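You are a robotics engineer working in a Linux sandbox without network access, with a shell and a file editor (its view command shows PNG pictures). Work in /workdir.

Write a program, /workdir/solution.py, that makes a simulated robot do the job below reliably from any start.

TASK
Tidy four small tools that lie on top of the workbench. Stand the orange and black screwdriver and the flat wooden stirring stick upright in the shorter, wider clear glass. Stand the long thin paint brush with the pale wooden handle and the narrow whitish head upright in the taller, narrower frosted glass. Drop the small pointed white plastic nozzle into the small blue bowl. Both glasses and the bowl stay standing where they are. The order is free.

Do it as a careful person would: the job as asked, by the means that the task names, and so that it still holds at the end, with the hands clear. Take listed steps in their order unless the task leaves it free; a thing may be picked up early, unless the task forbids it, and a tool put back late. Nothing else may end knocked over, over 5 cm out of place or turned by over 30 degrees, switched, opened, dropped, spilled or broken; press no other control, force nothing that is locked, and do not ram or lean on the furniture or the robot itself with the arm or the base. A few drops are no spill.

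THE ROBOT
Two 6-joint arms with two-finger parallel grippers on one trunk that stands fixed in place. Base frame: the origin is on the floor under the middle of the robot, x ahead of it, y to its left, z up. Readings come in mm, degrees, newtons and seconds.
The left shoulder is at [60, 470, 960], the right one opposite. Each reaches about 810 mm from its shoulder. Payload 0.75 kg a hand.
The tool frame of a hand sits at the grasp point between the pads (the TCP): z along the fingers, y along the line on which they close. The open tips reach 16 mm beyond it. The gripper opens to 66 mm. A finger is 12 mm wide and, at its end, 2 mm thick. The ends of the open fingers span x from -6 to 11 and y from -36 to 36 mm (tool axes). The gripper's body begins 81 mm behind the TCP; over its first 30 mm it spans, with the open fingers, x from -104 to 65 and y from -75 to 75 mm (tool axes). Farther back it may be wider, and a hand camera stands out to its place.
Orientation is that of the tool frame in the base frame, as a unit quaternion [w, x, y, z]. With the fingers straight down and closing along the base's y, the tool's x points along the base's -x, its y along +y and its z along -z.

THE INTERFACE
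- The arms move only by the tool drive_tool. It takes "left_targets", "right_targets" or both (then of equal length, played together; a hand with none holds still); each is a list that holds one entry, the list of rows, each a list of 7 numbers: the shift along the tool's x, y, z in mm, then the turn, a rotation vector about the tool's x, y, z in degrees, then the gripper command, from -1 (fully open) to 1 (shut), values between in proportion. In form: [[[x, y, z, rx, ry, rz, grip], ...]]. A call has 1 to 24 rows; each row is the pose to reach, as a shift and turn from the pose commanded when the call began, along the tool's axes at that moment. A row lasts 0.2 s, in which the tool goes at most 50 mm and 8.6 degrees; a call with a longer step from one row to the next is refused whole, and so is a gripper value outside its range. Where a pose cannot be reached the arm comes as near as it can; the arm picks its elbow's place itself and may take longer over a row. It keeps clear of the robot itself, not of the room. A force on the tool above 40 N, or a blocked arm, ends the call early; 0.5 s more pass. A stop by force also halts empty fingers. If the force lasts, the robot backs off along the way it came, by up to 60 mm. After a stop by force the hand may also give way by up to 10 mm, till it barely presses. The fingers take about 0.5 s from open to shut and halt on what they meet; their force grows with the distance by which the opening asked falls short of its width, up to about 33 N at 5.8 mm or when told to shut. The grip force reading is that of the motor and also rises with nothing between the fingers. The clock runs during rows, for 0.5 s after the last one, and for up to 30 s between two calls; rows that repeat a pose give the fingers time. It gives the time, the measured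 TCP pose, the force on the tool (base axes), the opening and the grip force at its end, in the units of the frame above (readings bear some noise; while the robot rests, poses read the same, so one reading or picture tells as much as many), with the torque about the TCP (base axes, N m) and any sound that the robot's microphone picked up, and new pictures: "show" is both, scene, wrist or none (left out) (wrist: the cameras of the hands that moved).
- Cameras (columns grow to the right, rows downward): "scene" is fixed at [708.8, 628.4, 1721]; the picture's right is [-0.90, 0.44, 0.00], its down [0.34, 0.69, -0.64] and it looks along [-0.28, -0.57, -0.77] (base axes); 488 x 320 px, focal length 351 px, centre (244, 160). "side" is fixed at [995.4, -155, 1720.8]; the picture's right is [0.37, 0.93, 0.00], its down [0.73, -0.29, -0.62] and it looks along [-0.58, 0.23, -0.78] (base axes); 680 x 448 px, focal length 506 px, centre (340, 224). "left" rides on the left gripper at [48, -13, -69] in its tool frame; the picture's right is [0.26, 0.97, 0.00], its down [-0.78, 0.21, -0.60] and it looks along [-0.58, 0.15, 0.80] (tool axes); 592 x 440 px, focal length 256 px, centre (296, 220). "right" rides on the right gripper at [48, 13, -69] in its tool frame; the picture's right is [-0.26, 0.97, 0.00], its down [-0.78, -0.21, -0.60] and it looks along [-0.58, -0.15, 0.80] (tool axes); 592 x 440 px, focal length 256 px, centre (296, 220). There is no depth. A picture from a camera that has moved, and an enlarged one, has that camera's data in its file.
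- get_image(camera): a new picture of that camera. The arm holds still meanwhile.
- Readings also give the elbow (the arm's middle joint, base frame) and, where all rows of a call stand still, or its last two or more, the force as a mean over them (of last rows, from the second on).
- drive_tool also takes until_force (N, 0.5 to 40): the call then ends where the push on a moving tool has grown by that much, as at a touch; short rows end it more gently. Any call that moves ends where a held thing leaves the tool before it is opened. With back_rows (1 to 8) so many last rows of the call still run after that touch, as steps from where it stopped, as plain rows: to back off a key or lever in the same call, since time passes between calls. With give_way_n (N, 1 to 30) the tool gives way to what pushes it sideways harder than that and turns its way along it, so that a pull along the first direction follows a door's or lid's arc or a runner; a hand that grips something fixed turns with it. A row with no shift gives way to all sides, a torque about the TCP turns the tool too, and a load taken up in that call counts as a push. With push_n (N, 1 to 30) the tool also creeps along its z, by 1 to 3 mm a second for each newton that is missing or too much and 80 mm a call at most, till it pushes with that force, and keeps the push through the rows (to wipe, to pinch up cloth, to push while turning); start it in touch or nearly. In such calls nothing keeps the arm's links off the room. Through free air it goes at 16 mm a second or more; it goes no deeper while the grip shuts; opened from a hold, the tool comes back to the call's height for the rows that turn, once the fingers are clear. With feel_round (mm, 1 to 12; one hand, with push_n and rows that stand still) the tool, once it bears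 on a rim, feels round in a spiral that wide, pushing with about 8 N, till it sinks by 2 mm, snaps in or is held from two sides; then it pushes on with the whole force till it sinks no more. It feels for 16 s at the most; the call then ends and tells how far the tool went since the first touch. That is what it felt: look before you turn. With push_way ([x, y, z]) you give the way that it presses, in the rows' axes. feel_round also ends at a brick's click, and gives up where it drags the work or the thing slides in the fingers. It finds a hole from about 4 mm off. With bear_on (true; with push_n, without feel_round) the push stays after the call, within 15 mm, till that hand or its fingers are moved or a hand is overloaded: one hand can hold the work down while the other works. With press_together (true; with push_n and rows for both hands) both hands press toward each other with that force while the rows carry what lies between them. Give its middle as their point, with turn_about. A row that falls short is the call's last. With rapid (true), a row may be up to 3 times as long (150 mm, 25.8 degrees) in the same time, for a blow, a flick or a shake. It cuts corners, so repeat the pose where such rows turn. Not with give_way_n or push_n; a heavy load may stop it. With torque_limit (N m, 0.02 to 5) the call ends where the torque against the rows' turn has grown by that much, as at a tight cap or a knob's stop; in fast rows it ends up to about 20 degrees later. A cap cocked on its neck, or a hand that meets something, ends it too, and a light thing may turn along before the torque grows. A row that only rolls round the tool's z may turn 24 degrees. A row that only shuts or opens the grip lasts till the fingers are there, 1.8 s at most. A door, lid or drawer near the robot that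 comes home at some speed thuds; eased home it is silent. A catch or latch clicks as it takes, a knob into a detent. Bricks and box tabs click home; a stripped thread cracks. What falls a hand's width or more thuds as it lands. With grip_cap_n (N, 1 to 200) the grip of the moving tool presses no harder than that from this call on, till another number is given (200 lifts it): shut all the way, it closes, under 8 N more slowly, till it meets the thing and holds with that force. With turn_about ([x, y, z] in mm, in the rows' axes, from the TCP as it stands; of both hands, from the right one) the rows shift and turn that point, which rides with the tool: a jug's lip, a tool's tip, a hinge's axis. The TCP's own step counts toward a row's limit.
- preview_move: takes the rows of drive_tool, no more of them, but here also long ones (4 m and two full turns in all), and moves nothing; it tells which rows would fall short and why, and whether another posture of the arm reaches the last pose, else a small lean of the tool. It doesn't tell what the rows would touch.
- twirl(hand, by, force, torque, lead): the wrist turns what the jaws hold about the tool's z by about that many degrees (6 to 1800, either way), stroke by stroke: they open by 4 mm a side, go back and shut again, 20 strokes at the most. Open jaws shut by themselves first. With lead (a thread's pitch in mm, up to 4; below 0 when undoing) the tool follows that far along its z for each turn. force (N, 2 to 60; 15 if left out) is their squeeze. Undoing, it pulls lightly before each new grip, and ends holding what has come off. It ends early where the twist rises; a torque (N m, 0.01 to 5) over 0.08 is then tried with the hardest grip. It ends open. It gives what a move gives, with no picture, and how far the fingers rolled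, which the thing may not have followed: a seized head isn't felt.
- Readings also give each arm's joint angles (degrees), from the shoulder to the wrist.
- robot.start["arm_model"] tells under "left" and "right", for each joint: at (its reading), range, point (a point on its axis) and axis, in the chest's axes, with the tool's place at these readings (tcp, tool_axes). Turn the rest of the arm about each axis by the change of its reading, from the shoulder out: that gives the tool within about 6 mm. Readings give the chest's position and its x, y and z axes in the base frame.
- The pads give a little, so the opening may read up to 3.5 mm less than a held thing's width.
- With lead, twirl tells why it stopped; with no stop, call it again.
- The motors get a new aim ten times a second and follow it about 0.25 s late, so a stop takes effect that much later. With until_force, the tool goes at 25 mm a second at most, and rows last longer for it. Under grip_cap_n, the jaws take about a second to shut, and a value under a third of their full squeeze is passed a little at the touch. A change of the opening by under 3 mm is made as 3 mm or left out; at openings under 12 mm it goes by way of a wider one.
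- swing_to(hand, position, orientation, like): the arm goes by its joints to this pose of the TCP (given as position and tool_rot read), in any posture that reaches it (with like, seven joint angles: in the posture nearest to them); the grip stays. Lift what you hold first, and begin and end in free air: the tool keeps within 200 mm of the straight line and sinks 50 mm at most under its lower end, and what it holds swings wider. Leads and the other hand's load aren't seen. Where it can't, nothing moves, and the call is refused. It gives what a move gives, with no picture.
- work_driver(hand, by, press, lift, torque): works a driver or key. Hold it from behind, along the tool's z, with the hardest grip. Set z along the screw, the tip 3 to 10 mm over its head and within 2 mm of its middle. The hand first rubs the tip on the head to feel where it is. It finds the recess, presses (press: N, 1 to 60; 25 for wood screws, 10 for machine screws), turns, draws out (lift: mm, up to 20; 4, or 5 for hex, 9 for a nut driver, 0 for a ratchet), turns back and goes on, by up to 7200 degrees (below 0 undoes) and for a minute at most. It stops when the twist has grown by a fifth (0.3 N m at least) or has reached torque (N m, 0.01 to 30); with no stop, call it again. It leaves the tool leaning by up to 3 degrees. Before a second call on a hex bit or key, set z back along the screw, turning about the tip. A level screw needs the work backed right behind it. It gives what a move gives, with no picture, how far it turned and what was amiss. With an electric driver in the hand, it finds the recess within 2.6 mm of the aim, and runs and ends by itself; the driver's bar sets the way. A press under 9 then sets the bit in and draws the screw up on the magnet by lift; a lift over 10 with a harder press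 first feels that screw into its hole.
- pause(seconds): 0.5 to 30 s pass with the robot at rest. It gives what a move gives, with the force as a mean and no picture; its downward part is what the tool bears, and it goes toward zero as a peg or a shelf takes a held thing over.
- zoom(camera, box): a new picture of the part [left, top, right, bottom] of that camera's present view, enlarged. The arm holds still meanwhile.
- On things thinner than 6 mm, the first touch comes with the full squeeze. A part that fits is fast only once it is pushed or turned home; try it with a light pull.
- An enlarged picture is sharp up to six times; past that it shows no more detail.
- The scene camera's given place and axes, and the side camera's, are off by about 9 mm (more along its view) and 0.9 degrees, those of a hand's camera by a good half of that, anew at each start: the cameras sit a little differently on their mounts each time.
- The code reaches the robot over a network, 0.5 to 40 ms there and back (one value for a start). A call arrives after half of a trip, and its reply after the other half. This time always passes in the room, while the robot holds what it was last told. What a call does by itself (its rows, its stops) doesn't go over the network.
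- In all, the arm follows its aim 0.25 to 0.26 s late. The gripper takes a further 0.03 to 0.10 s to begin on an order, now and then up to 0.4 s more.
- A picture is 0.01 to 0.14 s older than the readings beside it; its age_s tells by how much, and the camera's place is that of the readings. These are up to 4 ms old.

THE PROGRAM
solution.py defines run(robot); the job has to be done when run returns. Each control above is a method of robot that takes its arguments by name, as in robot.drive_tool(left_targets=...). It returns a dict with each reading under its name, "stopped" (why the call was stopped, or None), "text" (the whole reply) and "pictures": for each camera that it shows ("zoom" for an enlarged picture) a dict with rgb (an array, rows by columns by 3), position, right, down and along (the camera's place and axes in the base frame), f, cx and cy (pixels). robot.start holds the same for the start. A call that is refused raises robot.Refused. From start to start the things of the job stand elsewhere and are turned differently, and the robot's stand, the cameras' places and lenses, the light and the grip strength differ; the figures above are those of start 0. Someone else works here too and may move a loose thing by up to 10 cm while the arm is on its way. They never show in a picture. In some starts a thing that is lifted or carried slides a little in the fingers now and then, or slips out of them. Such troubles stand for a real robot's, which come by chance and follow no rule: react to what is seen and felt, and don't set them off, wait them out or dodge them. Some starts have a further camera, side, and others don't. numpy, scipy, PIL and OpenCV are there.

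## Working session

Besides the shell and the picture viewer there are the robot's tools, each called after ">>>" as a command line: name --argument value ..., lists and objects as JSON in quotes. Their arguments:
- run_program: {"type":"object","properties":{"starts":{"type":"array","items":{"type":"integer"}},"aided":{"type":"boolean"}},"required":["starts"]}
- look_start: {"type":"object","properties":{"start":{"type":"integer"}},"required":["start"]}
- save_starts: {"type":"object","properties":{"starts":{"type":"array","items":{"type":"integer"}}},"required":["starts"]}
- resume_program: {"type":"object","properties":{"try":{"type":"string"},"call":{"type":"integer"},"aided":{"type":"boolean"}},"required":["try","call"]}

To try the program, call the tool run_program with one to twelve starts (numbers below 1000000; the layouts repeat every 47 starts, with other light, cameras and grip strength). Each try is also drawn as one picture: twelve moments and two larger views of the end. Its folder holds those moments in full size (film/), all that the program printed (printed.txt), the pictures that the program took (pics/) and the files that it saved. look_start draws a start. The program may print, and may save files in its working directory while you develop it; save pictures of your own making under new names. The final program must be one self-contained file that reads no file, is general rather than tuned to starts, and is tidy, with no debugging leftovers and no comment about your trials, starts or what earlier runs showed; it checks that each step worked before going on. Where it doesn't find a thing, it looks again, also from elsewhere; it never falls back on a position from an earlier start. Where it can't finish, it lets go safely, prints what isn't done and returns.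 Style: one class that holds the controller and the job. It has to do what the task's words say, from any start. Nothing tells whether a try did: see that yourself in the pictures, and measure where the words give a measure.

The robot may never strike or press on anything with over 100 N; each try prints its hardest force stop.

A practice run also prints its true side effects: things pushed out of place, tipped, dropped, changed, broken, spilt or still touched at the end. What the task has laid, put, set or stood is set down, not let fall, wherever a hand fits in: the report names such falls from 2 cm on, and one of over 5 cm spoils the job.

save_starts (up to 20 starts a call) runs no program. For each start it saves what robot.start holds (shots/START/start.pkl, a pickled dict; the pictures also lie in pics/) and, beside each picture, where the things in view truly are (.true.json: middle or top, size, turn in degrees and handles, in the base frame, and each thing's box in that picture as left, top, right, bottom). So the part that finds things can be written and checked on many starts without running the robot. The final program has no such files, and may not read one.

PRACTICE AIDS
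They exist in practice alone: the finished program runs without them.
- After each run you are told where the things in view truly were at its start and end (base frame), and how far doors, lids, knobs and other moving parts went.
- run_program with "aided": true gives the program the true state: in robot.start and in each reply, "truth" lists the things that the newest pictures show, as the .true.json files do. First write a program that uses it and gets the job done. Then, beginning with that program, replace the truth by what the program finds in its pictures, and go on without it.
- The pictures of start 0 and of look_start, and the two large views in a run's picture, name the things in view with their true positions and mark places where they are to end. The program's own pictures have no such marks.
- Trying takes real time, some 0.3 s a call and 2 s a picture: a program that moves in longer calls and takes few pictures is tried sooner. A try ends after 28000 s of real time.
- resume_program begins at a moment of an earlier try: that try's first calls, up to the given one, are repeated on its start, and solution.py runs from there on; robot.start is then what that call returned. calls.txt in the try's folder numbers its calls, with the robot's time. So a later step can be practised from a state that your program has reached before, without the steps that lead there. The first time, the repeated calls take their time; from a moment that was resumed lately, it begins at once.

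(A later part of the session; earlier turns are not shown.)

```bash
cd /workdir/dev; cat src/30_things.py
```

```text
# ---------------------------------------------------------------- the things, fitted to the pictures
# A thing's frame has its origin at the end that is to point down, and its z along the thing.

def line(start, end):
    return np.linspace(start, end, 13)[1::2]


def turned_shape(profile, rings, colours, glass=False):
    """A round body from (height, radius) pairs, arcs that show as edges, and stretches of one colour.

    Its x is turned toward the camera, and angles count from there. The outline runs anticlockwise."""
    heights, radii = np.array(profile, float).T

    def surface(height, angle, beyond=0.0):
        return heading(angle) * (np.interp(height, heights, radii) + beyond)[..., None] + np.multiply.outer(height, UP)

    sides = [line(low, high) for low, high in zip(heights, heights[1:]) if high - low > 7]
    outline = [surface(side, 90.0) for side in sides] + [surface(side[::-1], -90.0) for side in sides]
    outline += [surface(height, line(a, b)) for height, ends in rings for a, b in zip(ends, ends[1:])]
    spots = [(colour, np.concatenate([surface(line(low, high), angle, *beyond) for angle in angles]))
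             for colour, low, high, angles, *beyond in colours]
    return Record(heights=heights, radii=radii, length=heights[-1], flat=False, glass=glass,
                  outline=np.array(outline), spots=spots)


def flat_shape(length, width, thickness):
    """A wooden strip with its x across its faces."""
    x, y, cuts = thickness / 2, width / 2, np.linspace(0, length, 9)
    outline = [line((a, b, low), (a, b, high)) for low, high in zip(cuts, cuts[1:])
               for a, b in ((x, y), (x, -y), (-x, y))]
    outline += [line((a, -y, end), (a, y, end)) for end in (0, length) for a in (x, -x)]
    spots = [("wood", np.concatenate([line((x, b, 0), (x, b, length)) for b in (-y / 2, y / 2)]))]
    return Record(heights=cuts, radii=np.full(len(cuts), y), length=length, flat=True, glass=False,
                  thickness=thickness, outline=np.array(outline), spots=spots)


def glass_shape(foot_radius, rim_radius, height):
    return turned_shape(np.linspace((0, foot_radius), (height, rim_radius), 6).tolist(),
                        [(1.0, (-80, -40, 0, 40, 80)), (height, (110, 180, 250))],
                        [("wood", 10, height - 10, (-40, 40))], glass=True)


FRONT, ROUND, FACE = (-70, 70), (-90, 90, 270), (-25, 25)
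SHAPES = {
    "screwdriver": turned_shape(
        [(0, 1.5), (4, 3), (34, 3), (68, 3), (101, 3), (103, 11.5), (109, 13.5), (119, 12.3), (127, 13), (139, 15),
         (154, 16.3), (174, 16.5), (194, 16), (201, 13), (204, 9)],
        [(103, ROUND), (127, FRONT), (189, FRONT), (201, ROUND)],
        [("black", 2, 14, FACE), ("grey", 20, 95, FACE), ("orange", 106, 124, FACE), ("black", 132, 184, FACE),
         ("orange", 191, 201, FACE)]),
    "brush": turned_shape(
        [(0, 7), (4, 10.5), (26, 12), (48, 13), (74, 13), (100, 13), (124, 13), (126, 10), (160, 8), (190, 8.5),
         (220, 9), (250, 7), (280, 4), (285, 2)],
        [(2, ROUND), (48, FRONT), (124, ROUND), (283, ROUND)],
        [("white", 4, 46, FACE), ("grey", 52, 120, FACE), ("wood", 130, 200, FACE), ("wood", 200, 280, FACE)]),
    "stick": flat_shape(280, 24, 5),
    "nozzle": turned_shape(
        [(0, 7.7), (13, 7.7), (34, 4.9), (56, 2)], [(0.0, ROUND)],
        [("white", 2, 26, FACE), ("white", 26, 52, FACE), ("other", 0, 56, (90,), 5), ("other", 0, 56, (-90,), 5),
         ("other", -16, -8, FACE)]),
    "clear glass": glass_shape(31, 36, 98),
    "frosted glass": glass_shape(29, 31.5, 115),
    "bowl": turned_shape([(0, 30), (7, 42), (14, 49), (21, 54), (28, 58), (35, 61), (42, 63), (44, 63)],
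                         [(43.0, range(0, 361, 30))], [("blue", 15, 35, (130, 180, 230))]),
}
HOMES = {"nozzle": "bowl", "stick": "clear glass", "screwdriver": "clear glass", "brush": "frosted glass"}
FLOORS = {"bowl": 6.0, "clear glass": 11.0, "frosted glass": 6.0}  # inside, over the bench


def ramp(values, zero, one):
    return np.clip((values - zero) / (one - zero), 0, 1)


def facing(shape, frames, eye):
    """The thing's frames, turned about its axis so that x and y point to the side of the eye."""
    axis = frames[:, :3, 2]
    towards = eye - frames[:, :3, 3]
    if not shape.flat:
        return pose(axes(axis, towards), frames[:, :3, 3])
    signs = np.where(np.einsum("ni,nij->nj", towards, frames[:, :3, :3]) < 0, -1.0, 1.0)
    signs[:, 2] = 1
    return pose(frames[:, :3, :3] * signs[:, None], frames[:, :3, 3])


def pixels_of(view, frames, points):
    """Pixels (frames, points, 2) of a thing's points in each of its frames."""
    local = placed((np.linalg.inv(view.frame) @ frames).astype(np.float32), points.astype(np.float32))
    return local[..., :2] * (view.f / np.maximum(local[..., 2:], 1)) + view.centre.astype(np.float32)


def tones(view):
    """The picture's shades relative to the bench's, and a fourth layer of ones that marks the picture's area."""
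    if "tones" not in view.cache:
        off = shades(blur(view.rgb, 0.7)) - view.wood
        view.cache["tones"] = np.dstack([off, np.ones(off.shape[:2])]).astype(np.float32)
    return view.cache["tones"]


def edge_marks(view, shape, frames, reach):
    """For each piece of the outline: how steady a step the picture has across it, and how much of it shows."""
    pieces = shape.outline.shape[:2]
    pixels = pixels_of(view, frames, shape.outline.reshape(-1, 3)).reshape(len(frames), *pieces, 2)
    run = np.gradient(pixels, axis=2)
    spacing = norm(run)[..., None] + 1e-6
    across = run[..., ::-1] * np.float32([reach, -reach]) / spacing
    one, other = lookup(tones(view), pixels + across), lookup(tones(view), pixels - across)
    steps = (one - other)[..., :3] * np.float32([1, 1.5, 2.5])
    step = steps.mean(2)
    steady = np.square(step).sum(-1) / (np.square(steps).sum(-1).mean(2) + 0.04 ** 2)
    if shape.glass:  # a glass dims what is behind it, but only a little
        steady *= (step[..., 0] + step[..., 1] < 0) * ramp(norm(step), 0.9, 0.5)
    shown = one[..., 3] * other[..., 3] * (np.maximum(one[..., 0], other[..., 0]) > -1.0)
    return steady, shown.mean(2) * np.minimum(spacing.mean((2, 3)) / 2, 1)


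def likeness(colour, tone):
    """From 0 to 1, how well shades relative to the bench's agree with a colour."""
    light, yellow, red = tone[..., 0], tone[..., 1], tone[..., 2]
    if colour == "black":
        return ramp(light, -0.5, -0.9)
    if colour == "orange":
        return ramp(red, 0.1, 0.22) * ramp(yellow, -0.1, 0.08) * ramp(light, -1.2, -0.8)
    if colour == "blue":
        return ramp(yellow, -0.3, -0.5) * ramp(red, -0.2, -0.35)
    if colour == "wood":
        return ramp(np.abs(yellow), 0.3, 0.15) * ramp(np.abs(red), 0.16, 0.09) * ramp(light, -1.0, -0.7)
    grey = ramp(yellow, -0.06, -0.18) * ramp(red, -0.3, -0.22) * ramp(light, -1.0, -0.7)
    white = grey * ramp(light, -0.5, 0.05)
    return {"grey": grey, "white": white, "other": 1 - white}[colour]


def unhidden(colour, tone):
    """Zero outside the picture and where it is as dark as the robot, unless the colour is dark itself."""
    return tone[..., 3] * (tone[..., 0] > {"black": -9, "blue": -1.2}.get(colour, -1.0))


def rate(views, shape, frames, reach):
    """How well the thing in each frame agrees with the views: as a sum, as a share of what could be, and
    about how many whole views of it there are."""
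    score, most = np.zeros((2, len(frames)))
    middle = frames[:, :3, 3].mean(0)
    for view in views:
        turned = facing(shape, frames, view.frame[:3, 3])
        steady, shown = edge_marks(view, shape, turned, max(1.1, reach * view.f / norm(middle - view.frame[:3, 3])))
        score += ((steady - 0.2) * shown).sum(1)
        most += 0.8 * shown.sum(1)
        for colour, points in shape.spots:
            tone = lookup(tones(view), pixels_of(view, turned, points))
            shown, usual = unhidden(colour, tone), 0.8 if colour in ("black", "wood", "other") else 0.4
            score += 3 * ((likeness(colour, tone) - usual) * shown).mean(1)
            most += 3 * (1 - usual) * shown.mean(1)
    return score, score / (most + 0.15 * len(shape.outline)), most / len(shape.outline)


def refine(views, shape, frame, spread, pivot=None, tries=500):
    """The best frame near this one; spread gives the likely turns and shifts in its axes, about a point on z."""
    pivot = UP * (shape.length / 2 if pivot is None else pivot)
    random, spread = np.random.default_rng(0), np.array(spread, float)
    sway = spread * [shape.length / 200, shape.length / 200, 0.2, 1, 1, 0.3]  # how far the outline moves, mm

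    def varied(x):
        rotation = turn(x[:, :3] * spread[:3])
        return frame @ pose(rotation, x[:, 3:] * spread[3:] + pivot - rotation @ pivot)

    mean, scatter = np.zeros(6), np.eye(6)
    for count in [tries, tries // 2] + [120] * 14:
        x = np.vstack([mean, random.multivariate_normal(mean, scatter, count)])
        reach = np.clip(0.45 * np.sqrt(np.diag(scatter) @ sway ** 2), 0.9, 3.5)
        best = x[np.argsort(0.5 * np.square(x).sum(1) - rate(views, shape, varied(x), reach)[0])[:16]]
        mean, scatter = best.mean(0), 0.2 * scatter + 0.8 * (best - mean).T @ (best - mean) / len(best)
    score, quality, seen = rate(views, shape, varied(mean[None]), 1.2)
    return Record(frame=varied(mean[None])[0], score=score[0], quality=quality[0], seen=seen[0])


def best_apart(points, scores, distance, count):
    """Indices of the highest scores whose points keep a distance from each other."""
    scores, chosen = scores.copy(), []
    while len(chosen) < count and scores.max() > 0:
        chosen.append(np.argmax(scores))
        scores[norm(points - points[chosen[-1]]) < distance] = 0
    return np.array(chosen, int)


def grid(area, step, heights):
    (x0, x1), (y0, y1) = area
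    return np.stack(np.meshgrid(np.arange(x0, x1, step), np.arange(y0, y1, step), heights), -1).reshape(-1, 3)


def colour_seeds(views, colour, points):
    """Those of the points around which most of the views have this colour."""
    scores, around = np.zeros(len(points)), points[:, None] + 5 * heading(np.array([0.0, 120, 240]))
    for view in views:
        tone = lookup(tones(view), project(view, around)[0])
        scores += ((likeness(colour, tone) - 0.3) * unhidden(colour, tone)).sum(1)
    return points[best_apart(points, scores, 9, 60)]


def lying(points, anchors, slopes):
    """Frames in all directions that have one of the anchor heights of their axis at one of the points."""
    index, yaw, slope, anchor = (a.ravel() for a in np.meshgrid(
        np.arange(len(points)), np.arange(0.0, 360, 10), np.radians(slopes), anchors))
    axis = heading(yaw) * np.cos(slope)[:, None] + UP * np.sin(slope)[:, None]
    return pose(axes(axis, UP), points[index] - anchor[:, None] * axis)


def strips(views, shape, height):
    """Frames of a flat strip on the bench, wherever the view from above has two such long edges."""
    side, half = 600, 2  # a square of cells, two millimetres each
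    middle = map_points(np.array(MAP_SHAPE) / 2, height + shape.thickness)
    cells = middle + half * (np.dstack([*np.mgrid[:side, :side], np.zeros((side, side))]) - [side / 2, side / 2, 0])
    total = np.zeros((side, side, 4), np.float32)
    for view in views:
        pixels, depth = project(view, cells)
        tone = lookup(tones(view), pixels)
        weight = cv2.erode(likeness("wood", tone) * tone[..., 3], np.ones((3, 3))) / (1 + (depth / view.f) ** 2)
        total += tone * blur(weight.astype(np.float32), 1.5)[..., None] * (weight > 0)[..., None]
    light = total[..., 0] / (total[..., 3] + 1e-6)
    frames, scores, offset = [], [], round(shape.radii[0] / half)
    for yaw in np.arange(0, 180, 1.5):
        matrix = cv2.getRotationMatrix2D((side / 2, side / 2), -yaw, 1)
        step = cv2.Sobel(cv2.warpAffine(light, matrix, (side, side)), -1, 1, 0, ksize=1)
        steady = cv2.blur(step, (1, 17)) ** 2 / (cv2.blur(step * step, (1, 17)) + 0.04 ** 2)
        both = np.sqrt(np.roll(steady, offset, 1) * np.roll(steady, -offset, 1))
        score = cv2.blur(both, (1, round(shape.length / half)))
        row, column = np.unravel_index(np.argmax(score), score.shape)
        column, row = cv2.invertAffineTransform(matrix) @ [column, row, 1]
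        centre = middle + [half * (row - side / 2), half * (column - side / 2), -shape.thickness / 2]
        frames.append(pose(axes(heading(yaw), UP), centre - heading(yaw) * shape.length / 2))
        scores.append(score.max())
    return np.array(frames)[np.argsort(scores)[-30:]]


WORK_AREA = (180, 860), (-380, 620)
CLUTTER_HEIGHT = 60  # of the tools that lie about
SEEDS = {  # colour, heights of its middle over the bench, where it lies along the thing, slopes of the thing
    "screwdriver": ("orange", [15], [114, 195], [2.7]),
    "brush": ("grey", [16, 28, 42], [24, 85], [0, 7, 14]),
    "nozzle": ("white", [8], [14, 30], [0]),
}
STANDING, LYING = (0, 0, 0, 4, 4, 0.5), (4, 2.5, 0, 2.5, 4, 7)


def search(views, name, height, area=WORK_AREA):
    """Fits of a thing that lies or stands anywhere in an area of the bench, the best first."""
    shape, spread = SHAPES[name], STANDING
    if name == "stick":
        frames, spread = strips(views, shape, height), (1.5, 0.3, 0, 0.7, 2.5, 15)
    elif name in SEEDS:
        colour, heights, anchors, slopes = SEEDS[name]
        points = colour_seeds(views, colour, grid(area, 4, height + np.array(heights)))
        frames, spread = lying(points, anchors, slopes), LYING
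    else:
        frames = pose(np.eye(3), grid(area, 5, [height]))
    return best_fits(views, shape, frames, spread)


def best_fits(views, shape, frames, spread):
    """Fits from the most promising of many frames, the best first."""
    if len(frames) == 0:
        return []
    parts = np.array_split(frames, len(frames) // 2000 + 1)
    scores = np.concatenate([np.prod(np.maximum(rate(views, shape, part, 2.5)[:2], 0), 0) for part in parts])
    ends = np.hstack([frames[:, :3, 3], frames[:, :3, 3] + shape.length * frames[:, :3, 2]])
    fits = [refine(views, shape, frames[i], spread) for i in best_apart(ends, scores + 1e-9, 25, 4)]
    return sorted(fits, key=lambda fit: -fit.score * max(fit.quality, 0) ** 3)


def search_inside(views, name, holder):
    """The best fit of a thing that stands or lies in its glass or bowl."""
    shape, random, count = SHAPES[name], np.random.default_rng(0), 6000
    way = heading(random.uniform(0, 360, count))
    spot = holder[:3, 3] + UP * FLOORS[HOMES[name]] + heading(random.uniform(0, 360, count)) * 22 * np.sqrt(
        random.random((count, 1)))
    if name == "nozzle":
        frames, spread = pose(axes(way, UP), spot + UP * 10 - way * 22), (10, 8, 0, 3, 4, 4)
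    else:
        axis = UP + way * random.uniform(0, 0.6, (count, 1))
        frames = pose(axes(axis, way + random.normal(0, 0.3, (count, 3))), spot)
        spread = (3, 3, 20 * shape.flat, 5, 5, 3)
    return best_fits(views, shape, frames, spread)[0]


def skin(shape):
    """Points about six millimetres apart on a thing's surface."""
    if shape.flat:
        return np.array([(0, y, z) for y in np.linspace(-1, 1, 5) * shape.radii[0]
                         for z in np.arange(0, shape.length + 1, 5)])
    profile = np.column_stack([shape.heights, shape.radii])
    run = np.concatenate([[0], np.cumsum(norm(np.diff(profile, axis=0)))])
    marks = np.linspace(0, run[-1], int(run[-1] / 6) + 2)
    return np.concatenate([heading(np.linspace(0, 360, int(radius) + 4)) * radius + UP * height for height, radius
                           in zip(np.interp(marks, run, shape.heights), np.interp(marks, run, shape.radii))])


def clutter(views, height, known):
    """Points of the other things on the bench: most views show no bare wood through them."""
    levels = np.arange(0, CLUTTER_HEIGHT + 1, 10)
    cells = grid(WORK_AREA, 6, height + levels).reshape(len(range(*WORK_AREA[1], 6)), -1, len(levels), 3)
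    bare, covered = np.zeros((2,) + cells.shape[:3])
    for view in views:
        tone = lookup(tones(view), project(view, cells)[0])
        shown = unhidden("wood" if view.name in HANDS else "black", tone)
        wood = likeness("wood", tone) * ramp(tone[..., 0], -0.9, -0.6)
        bare, covered = bare + shown * wood, covered + shown * (1 - wood)
    on_bench = np.cumsum((bare > 4 * covered + 1)[..., :1], 1) > 3
    solid = (on_bench & (covered > 2 * bare + 0.5) & (cKDTree(known).query(cells)[0] > 12))[..., 2:]
    solid = cv2.morphologyEx(np.cumprod(solid, 2).astype(np.uint8), cv2.MORPH_OPEN, np.ones((3, 3)))
    return cells[:, :, 2:][solid > 0]
```

```bash
cd /workdir/dev; cat src/40_planning.py; cat devtail.py
```

```text
# ---------------------------------------------------------------- where a hand may go

HOVER = 90.0  # a hand's distance before it goes for a thing, and after it lets go
GRIPS = {  # places along the thing (the best first), the hand's slants toward its top, rolls about it, opening
    "nozzle": ((11,), (0, -15, 15, -30, 30), (0, -10, 10), 44),
    "stick": ((165, 150, 190, 215, 240), (0, 10, 20, 30, 40), (0,), 48),
    "screwdriver": ((160, 148, 175), (10, 0, 20, 30, 40), (0, -12, 12), 62),
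    "brush": ((142, 136, 150, 165, 185, 240), (20, 10, 0, 30, 40), (0, -15, 15, -30, 30), 44),
}
PRESS = {"stick": 3.0, "nozzle": 1.0}  # how far beyond the touch of the bench the fingertips are sent
SQUEEZE = {"nozzle": 14}  # newtons, for what must not be gripped hard
LEANS = {"stick": (7, 11), "screwdriver": (16, -2), "brush": (4, -3)}  # degrees, and the foot's shift that way


def hand_balls(opening):
    """Centres and radii of balls that cover the gripper, in the tool frame."""
    finger = [(0, 1, 10, 6), (0, 4, -1, 9), (-6, 8, -17, 10), (6, 8, -17, 10), (-12, 12, -38, 13), (13, 12, -38, 14),
              (-12, 12, -60, 15), (13, 12, -60, 16)]
    return np.array([(x, side * (opening / 2 + y), z, r) for x, y, z, r in finger for side in (1, -1)]
                    + [(0, y, -89, 25) for y in (-56, -28, 0, 28, 56)]
                    + [(45, 0, -82, 28), (-50, 0, -108, 24), (-86, 0, -118, 38), (-10, 0, -122, 34),
                       (0, 0, -162, 36), (0, 0, -200, 42)])


def arm_balls(arm, q, opening, load=None):
    """Centres (..., n, 3) and radii of balls that cover an arm and what it holds; the fingertips come first."""
    tool, elbow, wrist = forward(arm, q)
    hand, steps = hand_balls(opening), np.linspace(0.2, 1, 5)[:, None]
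    centres = [placed(tool @ arm.error, hand[:, :3]), wrist[..., None, :] + steps * (elbow - wrist)[..., None, :],
               arm.shoulder + steps * (elbow - arm.shoulder)[..., None, :]]
    radii = [hand[:, 3], np.full(10, 45.0)]
    if load:
        shape = SHAPES[load.name]
        along = np.linspace(shape.radii[0], shape.length - shape.radii[-1], int(shape.length / 15))
        centres.append(placed(tool @ load.frame, along[:, None] * UP))
        radii.append(np.interp(along, shape.heights, shape.radii))
    return np.concatenate(centres, -2), np.concatenate(radii)


def clearance(room, centres, radii):
    """The least distance from balls to the things, the other arm and (but for the fingertips) the bench."""
    to_things = np.minimum(room.things.query(centres, distance_upper_bound=110)[0], 110)
    to_arm = np.minimum(room.arm.query(centres, distance_upper_bound=160)[0], 160) - 45
    to_bench = centres[..., 2] - room.height + 40 * (np.arange(len(radii)) < 8)
    return (np.min([to_things, to_arm, to_bench], 0) - radii).min(-1)


def awkwardness(room, arm, tools, opening, load=None, wanted=8.0):
    """A cost for each tool pose (as it would read) that grows near joint limits and obstacles."""
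    q = inverse(arm, tools)
    spare = joint_room(arm, q)
    cost, reached = np.full(spare.shape, np.inf), spare > 1
    if reached.any():
        free = clearance(room, *arm_balls(arm, q[reached], opening, load))
        cost[reached] = np.where(free > 1, (wanted / np.maximum(free, 1)) ** 2 + (6 / spare[reached]) ** 2, np.inf)
    return cost


def hidden_share(eyes, points, centres, radii):
    """The share of the sight lines from eyes (..., 3) to points that balls (..., n, 3) cut."""
    sight = (points - eyes[..., None, :])[..., None, :]
    to_ball = (centres - eyes[..., None, :])[..., None, :, :]
    share = np.clip((to_ball * sight).sum(-1) / (sight * sight).sum(-1), 0, 1)[..., None]
    return (norm(to_ball - share * sight) < radii).any(-1).mean(-1)


def route(room, arm, goal, opening, load, random):
    """Joint waypoints that bow around obstacles to a goal, and the least clearance on the way."""
    steps = np.linspace(0, 1, 31)[:, None]
    direct, bows = arm.aim + steps * (goal - arm.aim), np.sin(np.pi * steps * [1, 2, 3])
    scale = np.outer([1, 0.5, 0.25], [12, 16, 16, 20, 20, 25])
    mean, scatter, best = np.zeros((3, 6)), scale, (np.inf, direct, -np.inf)
    for attempt in range(12):
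        bends = np.concatenate([mean[None], mean + scatter * random.standard_normal((70, 3, 6))])
        paths = direct + bows @ bends
        free = clearance(room, *arm_balls(arm, paths, opening, load))
        spare = np.minimum(joint_room(arm, paths), 8)
        spare -= np.minimum(spare[:, :1], spare[:, -1:])
        cost = (np.square(np.maximum(45 - free, 0) / 10).mean(1) + np.square(np.maximum(12 - free.min(1), 0)) / 10
                + np.square(np.minimum(spare, 0)).sum(1) / 10 + np.square(bends / scale).sum((1, 2)) / 100)
        order = np.argsort(cost)
        if cost[order[0]] < best[0]:
            best = cost[order[0]], paths[order[0]], free[order[0], 1:].min() - min(free[order[0], 0], 0)
        if best[0] < 0.05 or (attempt >= 5 and best[2] > 15):
            break
        mean, scatter = bends[order[:8]].mean(0), 0.4 * scatter + 0.6 * bends[order[:8]].std(0)
    return best[1][1:], best[2]


def grips(name, frame, height):
    """Tool poses in a lying thing's frame that pinch it, and what each costs."""
    places, slants, rolls, opening = GRIPS[name]
    place, slant, roll, side = (a.ravel() for a in np.meshgrid(places, slants, rolls, (1, -1)))
    fingers = -heading(roll) * np.cos(np.radians(slant))[:, None] - UP * np.sin(np.radians(slant))[:, None]
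    grip = pose(axes(fingers, side[:, None] * UP), place[:, None] * UP)
    tips = np.array([(x, y, TIP_REACH) for x in (-6, 6) for y in (-opening / 2, opening / 2)])
    spare = {"stick": 0, "nozzle": 1}.get(name, 4)
    sunk = height + spare - placed(frame @ grip, tips)[..., 2].min(1)
    back = np.maximum(sunk / -(frame @ grip)[:, 2, 2], 0)
    cost = ((place - places[0]) / 60) ** 2 + ((slant - slants[0]) / 40) ** 2 + (roll / 30) ** 2
    return backed(grip, back), cost + (0 if name == "stick" else (np.maximum(back - 6, 0) / 5) ** 2)


def rests(name, random, count):
    """Frames, relative to its glass or bowl, in which a thing may be let go, and what each costs."""
    shape, floor = SHAPES[name], FLOORS[HOMES[name]]
    way, spin = heading(random.uniform(0, 360, count)), random.normal(size=(count, 3))
    if name == "nozzle":
        slope, over = random.uniform(-0.8, 0.8, (count, 1)), random.uniform(4, 14, (count, 1))
        axis, aside = unit(way + UP * slope), random.normal(0, 8, (count, 3)) * [1, 1, 0]
        lowest = np.minimum(-shape.radii[0], shape.length * axis[:, 2:] - shape.radii[-1])
        frames = pose(axes(axis, spin), aside - 22 * axis * [1, 1, 0] + UP * (floor + over - lowest))
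        return frames, (slope[:, 0] / 0.8) ** 2 + (over[:, 0] / 12) ** 2 + (norm(aside) / 25) ** 2
    lean, shift = LEANS[name]
    axis = UP + way * np.tan(np.radians(lean))
    facing_rim = way * random.choice([-1, 1], (count, 1))
    aside = random.normal(0, 3, (count, 3)) * [1, 1, 0] * (name == "screwdriver")  # it shares its glass
    frames = pose(axes(axis, facing_rim if shape.flat else spin), UP * (floor + 2) + way * shift + aside)
    return frames, (norm(aside) / 8) ** 2


def entry_rise(name):
    """From a thing's rest to where it is clear above its glass or bowl."""
    return UP * (SHAPES[HOMES[name]].length - FLOORS[HOMES[name]] + 35)


def leaving(name, tools):
    """Where a hand goes when it has let go: up out of the bowl, or back from an upright thing."""
    return shifted(tools, entry_rise(name)) if name == "nozzle" else backed(tools, HOVER)


def is_inside(name, frame, home):
    """Whether a tool lies in the bowl, or stands upright on the floor of its glass."""
    if name == "nozzle":
        middle = frame[:3, 3] + frame[:3, 2] * SHAPES[name].length / 2 - home[:3, 3]
        return norm(middle[:2]) < 45 and middle[2] < 40
    foot = frame[:3, 3] - home[:3, 3]
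    return norm(foot[:2]) < 30 and foot[2] < FLOORS[HOMES[name]] + 20 and frame[2, 2] > 0.8


# ================================================================ DEV recorder
import pickle, time, traceback, os
TN={'screwdriver':'cross screwdriver','brush':'sash brush','stick':'stirring stick','nozzle':'cartridge nozzle','clear glass':'drinking glass','frosted glass':'frosted glass','bowl':'small bowl'}
np.set_printoptions(precision=1,suppress=True,linewidth=200)
class Dev:
    log=open('dev.log','w'); calls=0; truth={}; me=None; n=0; t=0; depth=0
    NOSIDE=False
def say(*a): print(f'[{Dev.calls} t{Dev.t:.0f} c{time.process_time():.0f}]',*a,file=Dev.log,flush=True)
_print=print
def print(*a,**k):
    if 'file' not in k: say('>>>',*a)
    _print(*a,**k)
class Spy:
    def __init__(s,r):
        s.r=r; s.start=dict(r.start); s.Refused=r.Refused; s.note(r.start)
        if Dev.NOSIDE: s.start['pictures']={k:v for k,v in s.start['pictures'].items() if k!='side'}
    def note(s,o):
        for t in o.get('truth') or []: Dev.truth[t['name']]=t
        Dev.t=o.get('t',Dev.t)
    def __getattr__(s,n):
        def f(**k):
            Dev.calls+=1; o=getattr(s.r,n)(**k); s.note(o); return o
        return f
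def tr(name):
    t=Dev.truth.get(TN[name]); return f"true {t['centre']} tilt {t['tilt']} z {t['foot_top_z']}" if t else ''
def mid(name,F): return (F[:3,3]+F[:3,2]*SHAPES[name].length/2)
def shot(tag,views,items):
    ims=[]
    for v in views[:6]:
        P=[pixels_of(v,facing(SHAPES[k],F[None],v.frame[:3,3]),SHAPES[k].outline.reshape(-1,3))[0] for k,F in items]
        px=np.concatenate(P); lo,hi=px.min(0),px.max(0); c=(lo+hi)/2; s=360/(max(hi-lo)*1.3+20)
        M=np.array([[s,0,180-s*c[0]],[0,s,180-s*c[1]]],float); im=cv2.warpAffine(v.rgb,M,(360,360),flags=cv2.INTER_AREA)
        for p in px@M[:,:2].T+M[:,2]:
            if 0<=p.min() and p.max()<359: im[int(p[1]+.5),int(p[0]+.5)]=(255,0,255)
        ims.append(im)
    Dev.n+=1
    if ims: cv2.imwrite(f'v{Dev.n:03d}_{tag}.jpg',np.hstack(ims)[...,::-1],[1,92])
    return Dev.n
def keep(tag,obj):
    def clean(o):
        if isinstance(o,list): return [clean(x) for x in o]
        if isinstance(o,Record) and hasattr(o,'rgb'): return Record(**{**vars(o),'cache':{}})
        return o
    pickle.dump({k:clean(v) for k,v in obj.items()},open(f'k{Dev.n:03d}_{tag}.pkl','wb'))
_refine=refine; FITS=[]
def refine(*a,**k):
    f=_refine(*a,**k); FITS.append(f); return f
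def fits(): return ' '.join(f'q{f.quality:.2f}/s{f.seen:.1f}' for f in FITS[-6:])
def wrap(name):
    def deco(after):
        old=getattr(Tidier,name)
        def new(self,*a,**k): return after(self,lambda: old(self,*a,**k),*a,**k)
        setattr(Tidier,name,new)
    return deco
@wrap('find')
def _(s,go,name,views):
    FITS.clear(); r=go(); n=''
    if r and name not in s.done and (name in FLOORS or name in s.handled) and False: pass
    if not r or name in s.done: n=shot('find_'+name[:5],views,[(name,s.things[name])] if name in s.things else [(name,FITS[0].frame)] if FITS else [])
    if not r: keep('find',dict(views=views,name=name,things=s.things,height=s.height))
    say('find',name,r,'done' if name in s.done else '',n,fits(),mid(name,s.things[name]) if r else '','tilt %.0f'%np.degrees(np.arccos(s.things[name][2,2])) if r else '',tr(name)); return r
@wrap('has_moved')
def _(s,go,name,views):
    FITS.clear(); F=s.things[name]; r=go(); n=shot('moved_'+name[:5],views,[(name,FITS[-1].frame)]) if r or name in HOMES else ''
    if r: keep('moved',dict(views=views,name=name,frame=F))
    say('  has_moved',name,r,n,fits(),mid(name,FITS[-1].frame)-mid(name,F),len(views)); return r
@wrap('refit_load')
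def _(s,go,hand,views):
    FITS.clear(); L=s.arms[hand].load; F=L.frame; T=s.tool(hand)
    try: r=None; r=go(); return r
    finally:
        n=shot('load',views,[(L.name,T@L.frame)]); keep('load',dict(views=views,name=L.name,frame=T@F,pivot=np.linalg.inv(F)[2,3]))
        d=np.linalg.inv(F)@L.frame; W=T@L.frame
        say('  load',r,n,fits(),'foot moved',d[:3,3],'turn',turn_of(d[:3,:3]),'foot-home',W[:3,3]-s.things[HOMES[L.name]][:3,3],'mid',mid(L.name,W),tr(L.name),'w%.1f'%s.width(hand))
@wrap('aligned_views')
def _(s,go,hand):
    r=go(); E=s.arms[hand].error; say('  align',hand,bool(r),'err',turn_of(E[:3,:3]),E[:3,3]); return r
@wrap('plan')
def _(s,go,name):
    r=go()
    say('plan',name,(r.hand,round(r.cost,1),'at',r.grip[:3,3],'z',r.grip[:3,2].round(2).tolist(),'x',r.grip[:3,0].round(1).tolist(),s.is_pinned(name)) if r else None); return r
@wrap('settle')
def _(s,go,hand,**k):
    c=Dev.calls; go(); a=s.arms[hand]; T=s.tool(hand); G=forward(a,a.aim)[0]
    say('  settle',hand,Dev.calls-c,T[:3,3]-G[:3,3],'%.1f'%gap(T,G)[1],'F',np.array(s.state[hand+'_force']),'trim',a.trim)
@wrap('travel')
def _(s,go,hand,tool):
    c=Dev.calls; go()
    if Dev.calls>c: say('  travel',hand,tool[:3,3],'q',s.arms[hand].aim,'free %.0f'%Dev.free)
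_route=route
def route(*a):
    r=_route(*a); Dev.free=r[1]; return r
@wrap('grip')
def _(s,go,hand,opening,**k):
    go(); a=s.arms[hand]; say('  grip',hand,opening,'->',s.width(hand),s.state[hand+'_finger_force'],'tcp',(s.tool(hand)@a.error)[:3,3])
@wrap('pick')
def _(s,go,plan): say('PICK',plan.name); go()
@wrap('put')
def _(s,go,hand): say('PUT'); go()
@wrap('survey')
def _(s,go):
    r=go(); say('survey',len(r),s.height,s.fixed,[(a.mount-a.given_mount)[:3,3] for a in s.arms.values()]); keep('survey',dict(views=r,height=s.height)); return r
def run(robot):
    try: Tidier(Spy(robot)).run()
    except BaseException: say(traceback.format_exc()); raise
    finally: say('END')
```

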